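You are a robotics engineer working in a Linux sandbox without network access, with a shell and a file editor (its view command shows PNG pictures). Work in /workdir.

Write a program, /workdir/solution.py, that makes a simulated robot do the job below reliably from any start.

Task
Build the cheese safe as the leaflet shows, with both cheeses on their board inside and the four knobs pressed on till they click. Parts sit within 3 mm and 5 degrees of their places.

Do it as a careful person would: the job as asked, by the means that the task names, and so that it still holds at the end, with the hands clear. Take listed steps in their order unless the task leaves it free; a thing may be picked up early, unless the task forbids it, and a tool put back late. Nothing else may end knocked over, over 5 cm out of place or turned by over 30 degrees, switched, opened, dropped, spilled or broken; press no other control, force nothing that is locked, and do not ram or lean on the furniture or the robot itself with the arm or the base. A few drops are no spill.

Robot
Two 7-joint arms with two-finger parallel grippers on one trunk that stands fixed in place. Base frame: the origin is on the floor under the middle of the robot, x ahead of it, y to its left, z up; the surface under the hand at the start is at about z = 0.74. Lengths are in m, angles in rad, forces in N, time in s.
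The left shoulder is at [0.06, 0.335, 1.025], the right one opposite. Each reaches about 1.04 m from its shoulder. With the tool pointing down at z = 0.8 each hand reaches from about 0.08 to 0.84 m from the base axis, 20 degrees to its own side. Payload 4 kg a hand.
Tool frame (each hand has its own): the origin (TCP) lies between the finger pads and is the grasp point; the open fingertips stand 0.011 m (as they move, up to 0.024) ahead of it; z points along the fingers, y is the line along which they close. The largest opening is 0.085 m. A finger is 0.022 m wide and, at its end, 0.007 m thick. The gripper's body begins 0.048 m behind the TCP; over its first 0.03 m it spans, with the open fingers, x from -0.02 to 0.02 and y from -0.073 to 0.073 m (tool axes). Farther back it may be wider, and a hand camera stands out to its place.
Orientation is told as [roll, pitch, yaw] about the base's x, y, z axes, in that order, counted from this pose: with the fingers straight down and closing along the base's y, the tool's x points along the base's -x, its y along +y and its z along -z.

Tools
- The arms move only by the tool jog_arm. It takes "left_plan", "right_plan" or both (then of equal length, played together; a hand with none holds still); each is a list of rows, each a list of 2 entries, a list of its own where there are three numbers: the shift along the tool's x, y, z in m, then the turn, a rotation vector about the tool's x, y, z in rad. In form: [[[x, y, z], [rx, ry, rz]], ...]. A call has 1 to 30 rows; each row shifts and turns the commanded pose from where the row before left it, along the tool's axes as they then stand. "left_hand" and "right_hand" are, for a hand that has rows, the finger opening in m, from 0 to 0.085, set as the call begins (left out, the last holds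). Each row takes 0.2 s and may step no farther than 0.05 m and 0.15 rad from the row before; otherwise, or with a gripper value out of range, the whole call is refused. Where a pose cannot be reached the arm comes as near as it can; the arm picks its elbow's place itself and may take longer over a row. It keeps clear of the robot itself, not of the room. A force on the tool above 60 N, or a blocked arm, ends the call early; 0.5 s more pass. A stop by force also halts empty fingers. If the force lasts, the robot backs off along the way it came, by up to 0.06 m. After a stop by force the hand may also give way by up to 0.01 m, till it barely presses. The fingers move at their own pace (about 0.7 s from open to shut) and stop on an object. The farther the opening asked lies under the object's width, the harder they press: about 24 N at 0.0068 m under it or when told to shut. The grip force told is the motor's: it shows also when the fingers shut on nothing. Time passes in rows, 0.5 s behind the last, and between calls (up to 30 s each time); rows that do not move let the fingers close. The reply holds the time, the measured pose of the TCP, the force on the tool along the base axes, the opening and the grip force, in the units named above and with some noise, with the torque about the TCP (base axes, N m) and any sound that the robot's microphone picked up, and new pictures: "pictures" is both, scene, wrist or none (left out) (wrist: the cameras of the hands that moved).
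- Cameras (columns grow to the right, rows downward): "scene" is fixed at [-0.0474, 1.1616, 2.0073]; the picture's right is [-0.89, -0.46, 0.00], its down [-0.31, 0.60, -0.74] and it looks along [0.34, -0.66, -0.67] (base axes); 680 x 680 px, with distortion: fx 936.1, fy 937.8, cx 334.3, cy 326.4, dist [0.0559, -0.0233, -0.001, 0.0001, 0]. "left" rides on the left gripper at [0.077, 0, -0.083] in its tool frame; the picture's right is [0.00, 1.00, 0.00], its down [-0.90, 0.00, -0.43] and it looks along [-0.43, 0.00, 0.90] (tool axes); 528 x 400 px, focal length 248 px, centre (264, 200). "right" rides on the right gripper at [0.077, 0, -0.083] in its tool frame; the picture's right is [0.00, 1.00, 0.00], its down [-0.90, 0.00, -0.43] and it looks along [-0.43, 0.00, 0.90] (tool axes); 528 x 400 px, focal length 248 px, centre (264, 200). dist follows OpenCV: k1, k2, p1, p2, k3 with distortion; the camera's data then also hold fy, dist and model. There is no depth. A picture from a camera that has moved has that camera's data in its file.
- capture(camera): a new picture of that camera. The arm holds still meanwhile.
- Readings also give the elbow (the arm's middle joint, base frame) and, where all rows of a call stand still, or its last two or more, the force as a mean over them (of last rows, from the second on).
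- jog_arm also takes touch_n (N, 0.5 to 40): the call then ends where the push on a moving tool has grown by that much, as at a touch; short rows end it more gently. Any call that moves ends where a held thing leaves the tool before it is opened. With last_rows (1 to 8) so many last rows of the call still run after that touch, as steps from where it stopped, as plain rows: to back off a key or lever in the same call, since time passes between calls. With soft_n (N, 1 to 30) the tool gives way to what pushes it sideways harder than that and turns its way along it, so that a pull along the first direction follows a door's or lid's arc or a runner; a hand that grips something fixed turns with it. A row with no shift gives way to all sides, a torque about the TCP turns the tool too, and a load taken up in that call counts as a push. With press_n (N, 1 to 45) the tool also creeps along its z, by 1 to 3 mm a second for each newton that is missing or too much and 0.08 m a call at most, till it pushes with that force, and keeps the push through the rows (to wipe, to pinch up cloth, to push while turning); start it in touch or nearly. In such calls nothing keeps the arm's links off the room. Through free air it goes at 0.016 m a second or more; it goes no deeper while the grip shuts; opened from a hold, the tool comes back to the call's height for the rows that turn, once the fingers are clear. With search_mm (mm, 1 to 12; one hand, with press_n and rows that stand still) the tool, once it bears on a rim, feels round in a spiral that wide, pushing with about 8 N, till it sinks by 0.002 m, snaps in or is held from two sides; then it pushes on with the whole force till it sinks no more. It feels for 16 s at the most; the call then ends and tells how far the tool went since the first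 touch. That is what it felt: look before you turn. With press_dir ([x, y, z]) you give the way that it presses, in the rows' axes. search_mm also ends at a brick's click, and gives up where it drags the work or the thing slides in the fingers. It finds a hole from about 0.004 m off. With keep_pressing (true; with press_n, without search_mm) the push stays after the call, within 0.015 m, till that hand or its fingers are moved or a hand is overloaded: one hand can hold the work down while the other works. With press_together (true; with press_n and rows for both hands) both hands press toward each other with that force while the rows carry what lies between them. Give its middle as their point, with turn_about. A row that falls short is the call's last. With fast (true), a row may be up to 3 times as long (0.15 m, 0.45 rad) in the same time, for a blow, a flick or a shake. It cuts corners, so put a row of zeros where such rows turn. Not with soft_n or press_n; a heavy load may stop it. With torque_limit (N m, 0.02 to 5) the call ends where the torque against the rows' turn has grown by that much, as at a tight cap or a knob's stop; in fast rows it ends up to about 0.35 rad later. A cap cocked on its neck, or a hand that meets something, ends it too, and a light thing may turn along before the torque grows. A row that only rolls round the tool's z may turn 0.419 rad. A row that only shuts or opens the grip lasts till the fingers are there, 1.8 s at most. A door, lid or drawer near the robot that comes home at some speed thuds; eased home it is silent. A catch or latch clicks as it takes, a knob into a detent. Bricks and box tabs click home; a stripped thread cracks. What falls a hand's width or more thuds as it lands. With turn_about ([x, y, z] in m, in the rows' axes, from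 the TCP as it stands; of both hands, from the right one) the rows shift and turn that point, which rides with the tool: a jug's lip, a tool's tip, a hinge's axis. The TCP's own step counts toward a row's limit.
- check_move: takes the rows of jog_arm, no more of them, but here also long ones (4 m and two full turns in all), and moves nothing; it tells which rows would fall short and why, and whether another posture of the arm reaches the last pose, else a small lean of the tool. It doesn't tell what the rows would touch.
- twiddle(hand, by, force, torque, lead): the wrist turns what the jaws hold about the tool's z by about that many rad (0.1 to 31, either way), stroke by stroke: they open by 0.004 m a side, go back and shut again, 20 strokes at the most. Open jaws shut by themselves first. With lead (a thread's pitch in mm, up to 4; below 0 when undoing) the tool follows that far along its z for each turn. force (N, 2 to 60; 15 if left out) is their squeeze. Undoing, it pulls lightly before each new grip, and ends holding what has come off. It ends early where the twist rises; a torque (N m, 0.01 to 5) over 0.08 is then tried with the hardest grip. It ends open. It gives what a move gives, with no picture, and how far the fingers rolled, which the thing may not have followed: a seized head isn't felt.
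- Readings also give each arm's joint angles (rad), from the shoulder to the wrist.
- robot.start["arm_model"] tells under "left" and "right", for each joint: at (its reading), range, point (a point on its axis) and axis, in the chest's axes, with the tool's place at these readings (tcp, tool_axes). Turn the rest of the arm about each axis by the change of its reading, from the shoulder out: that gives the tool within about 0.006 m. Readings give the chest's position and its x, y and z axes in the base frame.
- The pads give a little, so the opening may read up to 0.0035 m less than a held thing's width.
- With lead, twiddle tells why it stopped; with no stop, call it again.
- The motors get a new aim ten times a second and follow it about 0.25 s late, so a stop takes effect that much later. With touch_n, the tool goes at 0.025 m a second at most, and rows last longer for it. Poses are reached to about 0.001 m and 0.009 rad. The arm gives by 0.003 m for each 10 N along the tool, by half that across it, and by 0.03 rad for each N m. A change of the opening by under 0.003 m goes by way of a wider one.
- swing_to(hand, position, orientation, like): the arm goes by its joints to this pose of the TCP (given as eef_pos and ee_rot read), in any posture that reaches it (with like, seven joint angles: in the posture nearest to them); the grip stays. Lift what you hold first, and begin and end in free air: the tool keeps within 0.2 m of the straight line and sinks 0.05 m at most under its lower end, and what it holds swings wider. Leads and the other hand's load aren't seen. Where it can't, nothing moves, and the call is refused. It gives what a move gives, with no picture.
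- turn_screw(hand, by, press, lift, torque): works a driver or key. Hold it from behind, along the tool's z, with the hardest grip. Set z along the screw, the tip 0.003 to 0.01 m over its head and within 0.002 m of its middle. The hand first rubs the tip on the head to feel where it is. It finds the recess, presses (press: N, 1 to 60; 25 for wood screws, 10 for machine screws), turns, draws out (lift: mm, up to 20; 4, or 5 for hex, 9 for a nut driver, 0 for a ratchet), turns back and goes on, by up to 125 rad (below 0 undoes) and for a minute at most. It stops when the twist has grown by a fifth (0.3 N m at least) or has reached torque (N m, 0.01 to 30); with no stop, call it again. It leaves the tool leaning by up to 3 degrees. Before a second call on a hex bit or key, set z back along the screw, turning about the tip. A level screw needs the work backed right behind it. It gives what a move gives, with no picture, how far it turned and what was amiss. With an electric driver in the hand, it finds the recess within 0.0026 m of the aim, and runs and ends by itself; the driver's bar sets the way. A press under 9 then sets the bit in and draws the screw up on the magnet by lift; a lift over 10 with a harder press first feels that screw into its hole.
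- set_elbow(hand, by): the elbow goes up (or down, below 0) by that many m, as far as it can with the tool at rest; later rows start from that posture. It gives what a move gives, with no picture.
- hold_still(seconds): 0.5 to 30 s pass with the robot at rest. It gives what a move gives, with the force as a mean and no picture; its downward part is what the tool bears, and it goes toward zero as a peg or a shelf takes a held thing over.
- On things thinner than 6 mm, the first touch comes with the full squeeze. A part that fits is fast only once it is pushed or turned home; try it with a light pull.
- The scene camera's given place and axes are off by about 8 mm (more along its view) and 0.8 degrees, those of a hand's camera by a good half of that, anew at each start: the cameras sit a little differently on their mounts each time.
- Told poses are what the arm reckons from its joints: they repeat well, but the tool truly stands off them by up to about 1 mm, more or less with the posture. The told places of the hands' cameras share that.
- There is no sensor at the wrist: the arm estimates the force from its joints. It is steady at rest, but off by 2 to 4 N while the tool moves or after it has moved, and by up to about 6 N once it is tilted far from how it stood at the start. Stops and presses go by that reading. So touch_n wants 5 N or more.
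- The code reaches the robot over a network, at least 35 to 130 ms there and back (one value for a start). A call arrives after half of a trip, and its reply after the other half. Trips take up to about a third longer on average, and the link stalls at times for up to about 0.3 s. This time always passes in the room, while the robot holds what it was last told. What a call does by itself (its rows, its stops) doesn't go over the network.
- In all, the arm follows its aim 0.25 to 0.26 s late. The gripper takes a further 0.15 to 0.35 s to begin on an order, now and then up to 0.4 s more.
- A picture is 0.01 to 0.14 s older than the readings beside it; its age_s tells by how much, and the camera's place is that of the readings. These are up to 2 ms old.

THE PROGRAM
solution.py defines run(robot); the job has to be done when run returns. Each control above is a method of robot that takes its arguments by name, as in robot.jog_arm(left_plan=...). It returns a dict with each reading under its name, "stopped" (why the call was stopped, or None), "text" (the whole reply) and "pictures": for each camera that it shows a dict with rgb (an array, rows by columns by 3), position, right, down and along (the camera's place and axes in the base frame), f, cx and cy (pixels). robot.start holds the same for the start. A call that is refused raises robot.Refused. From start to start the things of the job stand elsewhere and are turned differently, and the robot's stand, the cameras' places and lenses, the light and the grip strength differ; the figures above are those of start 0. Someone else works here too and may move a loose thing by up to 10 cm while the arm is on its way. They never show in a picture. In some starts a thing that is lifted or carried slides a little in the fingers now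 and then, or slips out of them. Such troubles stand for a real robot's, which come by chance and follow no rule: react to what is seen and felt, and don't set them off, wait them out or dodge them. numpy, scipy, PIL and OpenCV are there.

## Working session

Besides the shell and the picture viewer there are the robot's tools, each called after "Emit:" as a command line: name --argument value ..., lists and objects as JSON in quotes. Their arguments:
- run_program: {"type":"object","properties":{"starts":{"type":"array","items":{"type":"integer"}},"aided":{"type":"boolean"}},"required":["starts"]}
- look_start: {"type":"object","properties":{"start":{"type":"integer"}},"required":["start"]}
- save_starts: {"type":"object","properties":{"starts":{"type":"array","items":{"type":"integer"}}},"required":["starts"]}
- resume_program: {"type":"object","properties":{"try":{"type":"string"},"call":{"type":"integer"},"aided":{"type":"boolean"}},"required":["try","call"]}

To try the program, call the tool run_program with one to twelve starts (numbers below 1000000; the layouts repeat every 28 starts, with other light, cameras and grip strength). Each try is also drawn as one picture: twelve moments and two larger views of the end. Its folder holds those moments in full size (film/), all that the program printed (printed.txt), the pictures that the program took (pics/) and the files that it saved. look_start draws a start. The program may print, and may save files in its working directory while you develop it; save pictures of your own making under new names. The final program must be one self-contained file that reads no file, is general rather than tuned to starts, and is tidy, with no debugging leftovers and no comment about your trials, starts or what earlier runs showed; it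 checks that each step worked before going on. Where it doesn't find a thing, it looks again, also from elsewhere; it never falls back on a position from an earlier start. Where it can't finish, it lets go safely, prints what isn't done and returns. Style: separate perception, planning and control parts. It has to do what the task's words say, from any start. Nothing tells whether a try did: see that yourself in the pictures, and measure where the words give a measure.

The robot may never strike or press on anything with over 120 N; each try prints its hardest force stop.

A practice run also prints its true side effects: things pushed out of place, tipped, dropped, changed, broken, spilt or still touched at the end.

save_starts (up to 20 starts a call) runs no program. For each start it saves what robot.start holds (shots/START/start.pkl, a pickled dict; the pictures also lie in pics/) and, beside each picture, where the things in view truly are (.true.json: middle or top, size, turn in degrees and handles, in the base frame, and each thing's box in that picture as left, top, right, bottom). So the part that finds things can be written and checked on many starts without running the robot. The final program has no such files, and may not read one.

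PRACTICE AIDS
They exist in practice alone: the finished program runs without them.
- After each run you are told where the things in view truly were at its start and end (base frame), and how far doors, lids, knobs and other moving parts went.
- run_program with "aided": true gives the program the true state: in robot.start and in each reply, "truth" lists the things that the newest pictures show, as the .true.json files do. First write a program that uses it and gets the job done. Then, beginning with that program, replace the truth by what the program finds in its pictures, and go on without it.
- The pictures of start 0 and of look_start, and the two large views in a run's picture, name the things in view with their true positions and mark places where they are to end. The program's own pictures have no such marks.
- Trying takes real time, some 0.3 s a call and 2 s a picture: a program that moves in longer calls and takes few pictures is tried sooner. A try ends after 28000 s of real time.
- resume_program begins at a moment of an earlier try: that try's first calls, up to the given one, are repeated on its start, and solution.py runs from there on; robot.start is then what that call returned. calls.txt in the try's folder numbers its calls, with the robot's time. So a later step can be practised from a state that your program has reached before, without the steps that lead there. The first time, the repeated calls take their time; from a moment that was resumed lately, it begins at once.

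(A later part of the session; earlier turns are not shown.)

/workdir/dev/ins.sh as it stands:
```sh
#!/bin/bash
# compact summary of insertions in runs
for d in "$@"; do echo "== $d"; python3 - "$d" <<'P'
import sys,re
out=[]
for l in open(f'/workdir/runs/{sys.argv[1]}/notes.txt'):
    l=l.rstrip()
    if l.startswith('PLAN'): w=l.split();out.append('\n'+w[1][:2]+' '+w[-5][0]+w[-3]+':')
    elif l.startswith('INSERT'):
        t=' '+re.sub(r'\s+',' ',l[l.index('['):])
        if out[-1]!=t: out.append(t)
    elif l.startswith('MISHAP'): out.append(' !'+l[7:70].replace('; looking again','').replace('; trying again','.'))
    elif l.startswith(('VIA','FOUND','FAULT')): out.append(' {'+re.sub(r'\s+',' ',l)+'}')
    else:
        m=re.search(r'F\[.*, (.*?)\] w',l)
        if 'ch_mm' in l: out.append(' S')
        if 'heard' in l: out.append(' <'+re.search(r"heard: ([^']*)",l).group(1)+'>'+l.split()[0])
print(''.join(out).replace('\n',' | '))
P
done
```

Emit:
run_program --starts '[57,71,75,64]' --aided true

```text
start 57: the program ran to its end; ended at 1263 s after 447 calls; force stops 0; side effects: none; picture: runs/024_start57/film.png
truly, at the start (base frame, m): cheese safe base middle [0.692, -0.174, 0.757], turned 10.0 degrees; corner post middle [0.575, 0.221, 0.811], turned -90.0 degrees; corner post middle [0.575, 0.171, 0.811], turned -90.0 degrees; corner post middle [0.575, 0.121, 0.811], turned -90.0 degrees; corner post middle [0.574, 0.071, 0.811], turned -90.0 degrees; short gauze panel middle [0.694, -0.398, 0.792], turned -98.0 degrees; short gauze panel middle [0.734, -0.404, 0.792], turned -98.0 degrees; long gauze panel middle [0.774, -0.41, 0.792], turned -98.0 degrees; long gauze panel middle [0.813, -0.415, 0.792], turned -98.0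 degrees; cheese board middle [0.509, -0.167, 0.758], turned 95.0 degrees; small goat cheese middle [0.722, -0.646, 0.755], turned 20.0 degrees; small goat cheese middle [0.505, -0.384, 0.755], turned -161.0 degrees; cheese safe roof middle [0.698, 0.089, 0.761], turned -89.0 degrees; wooden knob middle [0.578, -0.049, 0.753], turned 71.0 degrees; wooden knob middle [0.813, 0.046, 0.753], turned -4.0 degrees; wooden knob middle [0.497, 0.102, 0.753], turned 6.0 degrees
truly, at the end (base frame, m): cheese safe base middle [0.627, -0.19, 0.757], turned 10.0 degrees; corner post middle [0.538, -0.15, 0.816], turned -79.0 degrees; corner post middle [0.558, -0.26, 0.816], turned 10.0 degrees; corner post middle [0.715, -0.231, 0.816], turned 100.0 degrees; corner post middle [0.695, -0.122, 0.816], turned -170.0 degrees; short gauze panel middle [0.76, -0.163, 0.759], turned 100.0 degrees; short gauze panel middle [0.705, -0.177, 0.813], turned -80.0 degrees; long gauze panel middle [0.673, -0.489, 0.792], turned -165.0 degrees; long gauze panel middle [0.684, -0.527, 0.792], turned -165.0 degrees; cheese board middle [0.625, -0.192, 0.787], turned 10.0 degrees; small goat cheese middle [0.592, -0.198, 0.793], turned 60.0 degrees; small goat cheese middle [0.658, -0.187, 0.793], turned -137.0 degrees; cheese safe roof middle [0.698, 0.089, 0.761], turned -89.0 degrees; wooden knob middle [0.578, -0.049, 0.753], turned 71.0 degrees; wooden knob middle [0.813, 0.046, 0.753], turned -4.0 degrees; wooden knob middle [0.497, 0.102, 0.753], turned 6.0 degrees
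163 the left arm refused a move: it found no way there; nothing moved; trying again
166 the left arm refused a move: it found no way there; nothing moved; trying again
169 the left arm refused a move: it found no way there; nothing moved; trying again
182 the short panel can't be put in; looking again
195 the panel rack isn't where it was; looking again
212 the left arm refused a move: it found no way there; nothing moved; trying again
215 the left arm refused a move: it found no way there; nothing moved; trying again
218 the left arm refused a move: it found no way there; nothing moved; trying again
234 the short panel can't be put in; looking again
276 the left arm refused a move: it found no way there; nothing moved; trying again
279 the left arm refused a move: it found no way there; nothing moved; trying again
282 the left arm refused a move: it found no way there; nothing moved; trying again
296 the short panel can't be put in; looking again
346 the short panel needs a closer look; looking again
427 no short panel can be brought to its place; looking again
427 no short panel can be brought to its place; looking again
427 no short panel can be brought to its place; looking again
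446 no short panel can be brought to its place; looking again
446 no short panel can be brought to its place; looking again
446 giving up on a short panel
447 not in place: short panel, long panel, long panel, roof, knob, knob, knob, knob
447 calls 447 real 1004 cpu 121

start 71: the program ran to its end; ended at 872 s after 289 calls; force stops 0; side effects: none; picture: runs/024_start71/film.png
truly, at the start (base frame, m): cheese safe base middle [0.54, -0.134, 0.757], turned 179.0 degrees; corner post middle [0.539, 0.235, 0.811], turned -104.0 degrees; corner post middle [0.528, 0.187, 0.811], turned -104.0 degrees; corner post middle [0.516, 0.138, 0.811], turned -104.0 degrees; corner post middle [0.504, 0.09, 0.811], turned -104.0 degrees; short gauze panel middle [0.704, -0.302, 0.792], turned -88.0 degrees; short gauze panel middle [0.744, -0.301, 0.792], turned -88.0 degrees; long gauze panel middle [0.784, -0.299, 0.792], turned -88.0 degrees; long gauze panel middle [0.824, -0.298, 0.792], turned -88.0 degrees; cheese board middle [0.764, -0.109, 0.758], turned 93.0 degrees; small goat cheese middle [0.565, -0.519, 0.755], turned -94.0 degrees; small goat cheese middle [0.564, -0.33, 0.755], turned -118.0 degrees; cheese safe roof middle [0.691, 0.111, 0.761], turned -107.0 degrees; wooden knob middle [0.865, 0.219, 0.753], turned 35.0 degrees; wooden knob middle [0.573, 0.36, 0.753], turned 81.0 degrees; wooden knob middle [0.562, 0.405, 0.753], turned 151.0 degrees
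truly, at the end (base frame, m): cheese safe base middle [0.54, -0.134, 0.757], turned 179.0 degrees; corner post middle [0.459, -0.188, 0.817], turned -1.0 degrees; corner post middle [0.462, -0.076, 0.816], turned -91.0 degrees; corner post middle [0.621, -0.08, 0.816], turned 179.0 degrees; long gauze panel middle [0.541, -0.078, 0.813], turned 179.0 degrees; long gauze panel middle [0.539, -0.19, 0.813], turned 179.0 degrees; cheese board middle [0.54, -0.134, 0.787], turned 179.0 degrees; small goat cheese middle [0.506, -0.134, 0.793], turned -104.0 degrees; cheese safe roof middle [0.54, -0.134, 0.88], turned 178.0 degrees; wooden knob middle [0.459, -0.188, 0.882], turned -56.0 degrees; wooden knob middle [0.619, -0.191, 0.882], turned 80.0 degrees; wooden knob middle [0.462, -0.076, 0.882], turned 90.0 degrees; wooden knob middle [0.621, -0.08, 0.882], turned -38.0 degrees
194 the long panel has been moved; looking again
289 the cheese safe is built
289 calls 289 real 745 cpu 133

start 75: the program ran to its end; ended at 739 s after 268 calls; force stops 1, the hardest at 61 N; side effects: none; picture: runs/024_start75/film.png
truly, at the start (base frame, m): cheese safe base middle [0.561, -0.161, 0.757], turned -78.0 degrees; corner post middle [0.506, 0.17, 0.811], turned -84.0 degrees; corner post middle [0.511, 0.121, 0.811], turned -84.0 degrees; corner post middle [0.517, 0.071, 0.811], turned -84.0 degrees; corner post middle [0.522, 0.021, 0.811], turned -84.0 degrees; short gauze panel middle [0.705, -0.371, 0.792], turned -90.0 degrees; short gauze panel middle [0.745, -0.371, 0.792], turned -90.0 degrees; long gauze panel middle [0.785, -0.371, 0.792], turned -90.0 degrees; long gauze panel middle [0.825, -0.37, 0.792], turned -90.0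 degrees; cheese board middle [0.727, -0.556, 0.758], turned 71.0 degrees; small goat cheese middle [0.893, -0.439, 0.755], turned -25.0 degrees; small goat cheese middle [0.603, -0.551, 0.755], turned -111.0 degrees; cheese safe roof middle [0.74, 0.11, 0.761], turned 112.0 degrees; wooden knob middle [0.64, 0.374, 0.753], turned -168.0 degrees; wooden knob middle [0.758, 0.321, 0.753], turned -28.0 degrees; wooden knob middle [0.588, 0.296, 0.753], turned 173.0 degrees
truly, at the end (base frame, m): cheese safe base middle [0.561, -0.161, 0.757], turned -78.0 degrees; corner post middle [0.632, -0.228, 0.816], turned 102.0 degrees; corner post middle [0.6, -0.071, 0.816], turned -168.0 degrees; corner post middle [0.49, -0.094, 0.816], turned -78.0 degrees; corner post middle [0.523, -0.251, 0.816], turned 12.0 degrees; short gauze panel middle [0.578, -0.239, 0.813], turned 12.0 degrees; short gauze panel middle [0.545, -0.082, 0.813], turned 12.0 degrees; long gauze panel middle [0.616, -0.149, 0.813], turned 102.0 degrees; long gauze panel middle [0.506, -0.172, 0.813], turned -78.0 degrees; cheese board middle [0.562, -0.16, 0.787], turned 102.0 degrees; small goat cheese middle [0.555, -0.127, 0.793], turned 77.0 degrees; small goat cheese middle [0.569, -0.194, 0.793], turned -9.0 degrees; cheese safe roof middle [0.74, 0.11, 0.761], turned 112.0 degrees; wooden knob middle [0.64, 0.374, 0.753], turned -168.0 degrees; wooden knob middle [0.758, 0.321, 0.753], turned -28.0 degrees; wooden knob middle [0.588, 0.296, 0.753], turned 173.0 degrees
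199 the left arm refused a move: it found no way there; nothing moved; trying again
202 the left arm refused a move: it found no way there; nothing moved; trying again
205 the left arm refused a move: it found no way there; nothing moved; trying again
219 the long panel can't be put in; looking again
230 the panel rack isn't where it was; looking again
262 the right arm refused a move: it found no way there; nothing moved; looking again
263 the right arm refused a move: it found no way there; nothing moved; looking again
264 the right arm refused a move: it found no way there; nothing moved; looking again
265 the right arm refused a move: it found no way there; nothing moved; looking again
266 the right arm refused a move: it found no way there; nothing moved
268 not in place: roof, knob, knob, knob, knob
268 calls 268 real 594 cpu 80

start 64: the program ran to its end; ended at 1334 s after 384 calls; force stops 0; side effects: none; picture: runs/024_start64/film.png
truly, at the start (base frame, m): cheese safe base middle [0.673, -0.156, 0.757], turned -91.0 degrees; corner post middle [0.525, 0.181, 0.811], turned -105.0 degrees; corner post middle [0.513, 0.133, 0.811], turned -105.0 degrees; corner post middle [0.5, 0.085, 0.811], turned -105.0 degrees; corner post middle [0.487, 0.036, 0.811], turned -105.0 degrees; short gauze panel middle [0.604, -0.41, 0.792], turned -82.0 degrees; short gauze panel middle [0.644, -0.405, 0.792], turned -82.0 degrees; long gauze panel middle [0.683, -0.399, 0.792], turned -82.0 degrees; long gauze panel middle [0.723, -0.394, 0.792], turned -82.0 degrees; cheese board middle [0.495, -0.381, 0.758], turned -49.0 degrees; small goat cheese middle [0.503, -0.559, 0.755], turned -130.0 degrees; small goat cheese middle [0.76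, -0.574, 0.755], turned -43.0 degrees; cheese safe roof middle [0.699, 0.084, 0.761], turned 86.0 degrees; wooden knob middle [0.618, 0.243, 0.753], turned -179.0 degrees; wooden knob middle [0.815, 0.19, 0.753], turned -3.0 degrees; wooden knob middle [0.744, 0.318, 0.753], turned 67.0 degrees
truly, at the end (base frame, m): cheese safe base middle [0.673, -0.156, 0.757], turned -91.0 degrees; corner post middle [0.73, -0.076, 0.817], turned 180.0 degrees; corner post middle [0.729, -0.236, 0.816], turned 89.0 degrees; corner post middle [0.618, -0.076, 0.816], turned -91.0 degrees; corner post middle [0.617, -0.236, 0.817], turned 0.0 degrees; long gauze panel middle [0.618, -0.156, 0.813], turned 90.0 degrees; cheese safe roof middle [0.673, -0.156, 0.88], turned 90.0 degrees; wooden knob middle [0.73, -0.076, 0.882], turned 136.0 degrees; wooden knob middle [0.729, -0.236, 0.882], turned -33.0 degrees; wooden knob middle [0.618, -0.076, 0.882], turned 37.0 degrees; wooden knob middle [0.617, -0.237, 0.882], turned 166.0 degrees
244 the knob needs a closer look; looking again
261 the left arm was stopped on its way; trying again
300 the knob needs a closer look; looking again
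310 no short panel can be brought to its place; looking again
310 no short panel can be brought to its place; looking again
310 no short panel can be brought to its place; looking again
329 no short panel can be brought to its place; looking again
329 no short panel can be brought to its place; looking again
329 no short panel can be brought to its place; looking again
347 no short panel can be brought to its place; looking again
347 no short panel can be brought to its place; looking again
347 no short panel can be brought to its place; looking again
365 no short panel can be brought to its place; looking again
365 no short panel can be brought to its place; looking again
365 no short panel can be brought to its place; looking again
383 no short panel can be brought to its place; looking again
383 no short panel can be brought to its place; looking again
383 giving up on a short panel
384 not in place: short panel, short panel
384 calls 384 real 1071 cpu 228
```

```bash
cd /workdir; dev/ins.sh 024_start57 024_start71 024_start75 024_start64 | cut -c1-1500; awk '/^15[6-9] /{p=1} /^196 /{p=0} p' runs/024_start57/notes.txt | cut -c1-170
```

```text
== 024_start57
 | bo r0: [-0.1 -0.3 0.7] | ch r0: [0.1 0. 0.6] | ch r5: [0.5 0.1 0.4] | po r0: [ 0.6 -0.1 1. ] | po r0: [0.7 0.1 0.2] | po r-5: [ 0.1 -0.1 -0.2] | po l0: [-0.3 0.5 -0.2] | sh r0: [0.3 1.4 0.3] | sh r0: !the left arm refused a move: it found no way there; nothing mov !the left arm refused a move: it found no way there; nothing mov !the left arm refused a move: it found no way there; nothing mov [0.1 0.2 0.6] !the short panel can't be put in {FOUND short panel True [ 0.694 -0.398 0.792] tilt 0 fallen False holder panel rack} | sh r0: !the panel rack isn't where it was | sh r0: !the left arm refused a move: it found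 no way there; nothing mov !the left arm refused a move: it found no way there; nothing mov !the left arm refused a move: it found no way there; nothing mov [0. 0.7 1.1] !the short panel can't be put in {FOUND short panel True [ 0.659 -0.415 0.791] tilt 0 fallen False holder panel rack} | sh r0: [0.2 0.8 0. ] | sh r0: !the left arm refused a move: it found no way there; nothing mov !the left arm refused a move: it found no way there; nothing mov !the left arm refused a move: it found no way there; nothing mov [-0.5 0.1 0.4] !the short panel can't be put in {FOUND short panel True [ 0.653 -0.411 0.792] tilt 0 fallen False holder panel rack} | sh r0: [ 0.1 1.4 -0.7] !the short panel needs a closer look {FOUND post True [ 0.648 -0.314 0.751] tilt 90 fallen True holder None} {FOUND post True [ 0.637 -0.068 0.75 ] tilt 90 fallen True holder None} {FOUND short panel True [
== 024_start71
 | bo r5: [ 0.1 -0.1 0.8] | ch r0: [0.8 0.1 0.6] | ch r0: [0.4 0.2 0.3] | po r0: [-0. -0. -0.] | po r0: [ 0.2 0. -0.2] | po r5: [-0.1 0.3 -0.3] | po l0: [-0.2 0.3 1.7] | sh r0: [0. 0.2 0.4] | sh r0: [ 0.7 -0.1 -0.1] | lo r0: [-0.6 0.4 0.5] | lo r0: !the long panel has been moved | lo r0: [-0.4 0.5 0.5] | ro l0: [ 0.7 -0.5 1.6] | kn l5: <snap>246 [-0.3 -0.7 1.7] | kn l15: <snap>259 [ 0. -0.5 2.2] | kn l0: <snap>271 [ 1. -1. 1.6] | kn l20: <snap>285 [ 0.4 -1.2 1.8] !the cheese safe is built
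== 024_start75
 | bo r0: [0.1 0.4 0.4] | ch r0: [0.2 0.2 0.7] | ch r25: [ 0.1 -0.3 0. ] | po r0: [ 0. -0.7 0.8] | po r0: [ 0.2 0.4 -0. ] | po r0: [-0.2 -0.4 -0.6] | po r0: [-0.4 0.3 -0. ] | sh r0: [-0.2 -0.3 0.9] | sh r0: [-0.7 0.7 0.8] | lo r0: [ 0.6 1.5 -0.8] | lo r-5: !the left arm refused a move: it found no way there; nothing mov !the left arm refused a move: it found no way there; nothing mov !the left arm refused a move: it found no way there; nothing mov [ 0.8 0.3 -4.4] !the long panel can't be put in {FOUND long panel True [ 0.747 -0.37 0.792] tilt 0 fallen False holder panel rack} | lo r0: !the panel rack isn't where it was | lo r0: [ 0.1 -0.2 -0.2] !the right arm refused a move: it found no way there; nothing mo !the right arm refused a move: it found no way there; nothing mo !the right arm refused a move: it found no way there; nothing mo !the right arm refused a move: it found no way there; nothing mo !the right arm refused a move: it found no way there; nothing mo !not in place: roof, knob, knob, knob, knob
== 024_start64
 | bo r0: [0.9 0.3 0.3] | ch r0: [0.1 0.2 0.4] | ch r5: [-0.5 0.2 0.4] | po r5: [0.3 0.2 1. ] | po r0: [ 0.4 -0.3 1.2] | po r0: [-0.1 1. 0.9] | po r0: [-0.4 0.4 1.7] | sh r0: [ 0.4 -0.4 0.2] | sh r0: [-0.3 0.2 0.4] | lo r-15: [ 0.6 1.4 -0.2] | lo r0: [0.4 0.2 0.2] | ro r10: [0.1 0.4 1.9] | kn r15: <snap>242 [0.7 0.1 3.9] !the knob needs a closer look {FOUND knob True [ 0.73 -0.077 0.884] tilt 0 fallen False holder base} | kn l35: !the left arm was stopped on its way. <snap>270 [ 0.1 -1.1 0.7] | kn l5: <snap>285 [ 0.3 -0.4 0.8] | kn l30: <snap>298 [1. 0.3 1.9] !the knob needs a closer look {FOUND knob True [ 0.617 -0.237 0.884] tilt 0 fallen False holder base} !no short panel can be brought to its place !no short panel can be brought to its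 place !no short panel can be brought to its place !no short panel can be brought to its place !no short panel can be brought to its place !no short panel can be brought to its place !no short panel can be brought to its place !no short panel can be brought to its place !no short panel can be brought to its place !no short panel can be brought to its place !no short panel can be brought to its place !no short panel can be brought to its place !no short panel can be brought to its place !no short panel can be brought to its place !giving up on a short panel !not in place: short panel, short panel
156 jog r t453 r1 p[0.7337, -0.4038, 0.988] F[0.6, -0.1, 0.8] w0.0219 g0.1 q3 0.01 _hand=0.022  
157 jog r t458 r4 p[0.7336, -0.4038, 0.8834] F[2.5, -0.2, 1.9] w0.0219 g0.0 q3 0.00 uch_n=12 wrist  
     fit panel rack+3 v1 0.67/383 d[ 0.1 -0.4  0.4] r[-1.  0. -2.]
     fit panel rack+3 v1 0.67/383 d[ 0.1 -0.4  0.4] r[-1.  0. -3.]
     fit short panel+0 v1 0.81/112 d[ 0.2 -0.  -0.1] r[ 1.  0. -3.]
     fit short panel+0 v1 0.83/110 d[ 1.7 -0.3 -1.2] r[ -4. -12.  -2.]
158 jog r t459 r1 p[0.7337, -0.4047, 0.8647] F[0.6, 0.1, 1.0] w0.0219 g0.0 q3 -0.00   
159 jog r t461 r2 p[0.7335, -0.4041, 0.8284] F[1.8, 0.4, 0.8] w0.0219 g0.1 q3 -0.01 uch_n=10 wrist  
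     fit panel rack+3 v1 0.62/271 d[ 0.  -0.3  0.8] r[-4. -1.  2.]
     fit panel rack+3 v1 0.62/270 d[ 0.  -0.3  0.8] r[-4. -1.  2.]
     fit short panel+0 v1 0.82/78 d[ 0.   0.2 -0. ] r[ 2. -3.  2.]
     fit short panel+0 v1 0.83/78 d[ 0.9  0.3 -0.5] r[  4. -10.   2.]
160 jog r t464 r6 p[0.7336, -0.4041, 0.8288] F[1.6, 0.6, 0.6] w0.0057 g23.0 q3 -0.01 _hand=0  
161 jog r t465 r6 p[0.734, -0.404, 0.8534] F[1.1, 0.5, -0.2] w0.0057 g23.1 q3 -0.01   
162 jog r t469 r18 p[0.5465, -0.2054, 1.0005] F[1.6, 0.3, 0.4] w0.0057 g23.4 q3 -0.14 wrist  
     TRUE [-0.  1. -0.] tilt 0
163 REFUSED it found no way there; nothing moved
MISHAP the left arm refused a move: it found no way there; nothing moved; trying again
164 jog r t470 r2 p[0.5466, -0.2056, 1.0058] F[0.9, 0.7, 0.2] w0.0057 g22.7 q3 -0.14   
165 jog r t472 r4 p[0.5465, -0.2054, 1.001] F[1.9, 0.8, 0.7] w0.0057 g22.4 q3 -0.14 wrist  
     TRUE [-0.  1. -1.] tilt 0
166 REFUSED it found no way there; nothing moved
MISHAP the left arm refused a move: it found no way there; nothing moved; trying again
167 jog r t473 r2 p[0.5467, -0.2054, 1.0055] F[1.9, 0.6, -0.9] w0.0057 g23.0 q3 -0.15   
168 jog r t474 r4 p[0.5461, -0.2054, 1.0008] F[1.1, 0.7, 0.6] w0.0057 g22.7 q3 -0.14 wrist  
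     TRUE [ 0.  0. -1.] tilt 0
169 REFUSED it found no way there; nothing moved
MISHAP the left arm refused a move: it found no way there; nothing moved; trying again
170 jog r t476 r2 p[0.5463, -0.2056, 1.0057] F[1.6, 0.7, 0.7] w0.0057 g22.8 q3 -0.14   
171 jog r t480 r17 p[0.6945, -0.3988, 0.8847] F[1.0, 0.8, -0.1] w0.0057 g22.5 q3 -0.02 wrist  
     TRUE [-1. -0. -1.] tilt 0
172 swi l t488 r0 p[0.538, -0.3082, 0.9411] F[2.1, -0.8, 0.6] w0.0359 g0.2 q3 0.01   
     fit panel rack+2 v1 0.63/300 d[0.  0.6 0.1] r[ 0. -2. -4.]
     fit panel rack+2 v1 0.63/300 d[0.  0.6 0.1] r[ 0. -2. -4.]
173 jog l t489 r1 p[0.5383, -0.308, 0.9414] F[1.6, -0.2, 1.8] w0.0359 g0.2 q3 0.01 wrist  
     fit panel rack+2 v1 0.55/281 d[ 2.   0.5 -2. ] r[-1. -0.  2.]
     fit short panel+0 v2 0.64/246 d[ 0.3 -0.2 -0.1] r[ 3.  1. -1.]
     HOLD d[ 0.6 -0.2 -0.8] r[ 3. -8. -1.]
174 jog r t491 r3 p[0.6945, -0.3982, 0.8585] F[0.3, 0.4, 1.1] w0.0057 g22.8 q3 -0.02 uch_n=8 wrist  
     TRUE [ 0. -1. -0.] tilt 0
     fit panel rack+2 v1 0.60/257 d[ 0.1 -0.   0.3] r[ 2. -3. -1.]
     fit panel rack+2 v1 0.60/257 d[ 0.1 -0.   0.3] r[ 2. -3. -1.]
175 jog l t492 r1 p[0.5383, -0.308, 0.9413] F[0.7, -0.5, -0.2] w0.0359 g0.0 q3 0.01 wrist  
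     fit panel rack+2 v1 0.49/312 d[ 1.9  0.9 -1.5] r[-1.  0.  2.]
     fit short panel+0 v2 0.67/246 d[-0.4 -0.2  0.4] r[-1. -1.  2.]
     HOLD d[ 0.2 -0.3 -0.4] r[ 2. -9.  1.]
176 jog r t494 r3 p[0.695, -0.3983, 0.8471] F[1.3, 0.7, 1.3] w0.0057 g22.8 q3 -0.02 uch_n=8 wrist  
     TRUE [ 0. -0. -1.] tilt 0
     fit panel rack+2 v1 0.57/229 d[-0.2 -0.   0.4] r[ 2. -3. -0.]
     fit panel rack+2 v1 0.57/229 d[-0.2 -0.   0.4] r[ 2. -3. -1.]
177 jog l t495 r1 p[0.5383, -0.308, 0.9414] F[1.2, 0.0, -0.8] w0.0359 g0.1 q3 0.01 wrist  
     fit panel rack+2 v1 0.49/321 d[ 1.9  0.6 -2. ] r[-1. -0.  1.]
     fit short panel+0 v2 0.64/249 d[ 0.2 -0.  -0.3] r[ 2. -0.  1.]
     HOLD d[ 0.3 -0.4 -0.7] r[ 4. -9.  2.]
178 jog r t497 r3 p[0.695, -0.3981, 0.8289] F[0.8, -0.4, 2.3] w0.0057 g22.9 q3 -0.03 uch_n=7 stopped in row 2 (right hand): TOUCH 
179 jog r t498 r1 p[0.6952, -0.3981, 0.8289] F[0.8, -0.6, 2.2] w0.0057 g23.1 q3 -0.03 wrist  
     TRUE [-0. -0. -1.] tilt 1
180 jog l t499 r1 p[0.5383, -0.308, 0.9414] F[0.7, 1.9, 2.5] w0.0359 g0.0 q3 0.01 wrist  
     fit panel rack+2 v1 0.49/330 d[ 1.5  0.5 -1.6] r[-1. -0.  1.]
     fit short panel+0 v2 0.64/190 d[ 0.2 -0.1  0. ] r[ 4.  2. -2.]
     HOLD d[ 0.5 -0.5 -0.7] r[ 8. -7.  0.]
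INSERT short panel off [0.1 0.2 0.6]
181 jog r t501 r5 p[0.6952, -0.3981, 0.8289] F[1.4, -0.3, 1.6] w0.0219 g0.0 q3 -0.03 _hand=0.022  
182 jog r t503 r5 p[0.6947, -0.3979, 0.8933] F[2.0, 0.8, 0.2] w0.0219 g0.1 q3 -0.03 wrist  
MISHAP the short panel can't be put in; looking again
183 jog l t504 r3 p[0.5382, -0.3081, 0.9881] F[0.6, -1.6, 1.3] w0.0359 g0.0 q3 -0.07   
184 swi l t509 r0 p[0.3599, 0.5604, 1.0804] F[-0.6, 0.7, 1.4] w0.0359 g0.0 q3 0.05   
185 jog r t514 r14 p[0.7442, -0.3977, 0.9384] F[1.3, 0.0, 1.4] w0.0853 g0.2 q3 0.23 _hand=0.085  
186 jog r t515 r2 p[0.7442, -0.3977, 0.9386] F[1.6, -0.3, 1.6] w0.0853 g0.0 q3 0.23 uch_n=12 wrist  
187 jog r t519 r18 p[0.6735, -0.3528, 0.9394] F[1.3, 0.7, 0.6] w0.0853 g0.1 q3 -0.17 _hand=0.085  
188 jog r t520 r2 p[0.6734, -0.3527, 0.9385] F[0.8, 0.7, 1.0] w0.0853 g0.1 q3 -0.17 uch_n=12 wrist  
189 jog r t526 r30 p[0.6735, -0.4376, 0.8893] F[0.3, 1.5, 0.2] w0.0853 g0.0 q3 0.72 _hand=0.085  
190 jog r t528 r3 p[0.6727, -0.4431, 0.9383] F[1.9, 0.5, 1.0] w0.0853 g0.2 q3 0.78 _hand=0.085  
191 jog r t529 r2 p[0.6727, -0.4432, 0.9382] F[1.5, 0.7, 1.2] w0.0853 g0.1 q3 0.78 uch_n=12 wrist  
FOUND short panel True [ 0.694 -0.398  0.792] tilt 0 fallen False holder panel rack
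PLAN short panel right pitch 0 cost 0.05h68
192 jog r t534 r3 p[0.6732, -0.4432, 0.9883] F[0.5, 1.1, 0.5] w0.0853 g0.1 q3 0.78   
193 swi r t543 r0 p[0.694, -0.3989, 0.9892] F[0.8, -0.2, 1.3] w0.0853 g0.0 q3 -0.01   
194 jog r t545 r1 p[0.694, -0.3989, 0.9889] F[0.9, -0.2, 1.2] w0.0219 g0.0 q3 -0.01 _hand=0.022  
195 jog r t550 r4 p[0.6936, -0.3996, 0.8845] F[1.6, 0.0, 1.6] w0.0219 g0.0 q3 -0.02 uch_n=12 wrist  
     fit panel rack+3 v1 0.09/383 d[-0.  -0.9  0.1] r[ 0. -0. -1.]
     fit panel rack+3 v1 0.10/340 d[ -5.4 -12.    0. ] r[   0.   -0. -142.]
MISHAP the panel rack isn't where it was; looking again
```

```bash
cd /workdir; wc -l dev/src/*; cat dev/build.sh
```

```text
    34 dev/src/00_head.py
   123 dev/src/10_geometry.py
   232 dev/src/20_shapes.py
   574 dev/src/30_perception.py
    93 dev/src/40_linkage.py
   514 dev/src/45_planner.py
    95 dev/src/50_control.py
   525 dev/src/60_job.py
  2190 total
#!/bin/bash
# build.sh            -> dev build with tracing;  build.sh RUN UPTO -> dev build that replays;  build.sh final
cd /workdir
cat dev/src/*.py > solution.py
if [ "$1" != final ]; then
  if [ -n "$1" ]; then echo "_RESUME = ('$1', $2)" >> solution.py; else echo "_RESUME = ()" >> solution.py; fi
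  echo "_FAULTS = ${FAULTS:-{\}}" >> solution.py
  cat dev/trace.py >> solution.py
fi
python -c "import ast;ast.parse(open('solution.py').read())" && wc -l solution.py
```

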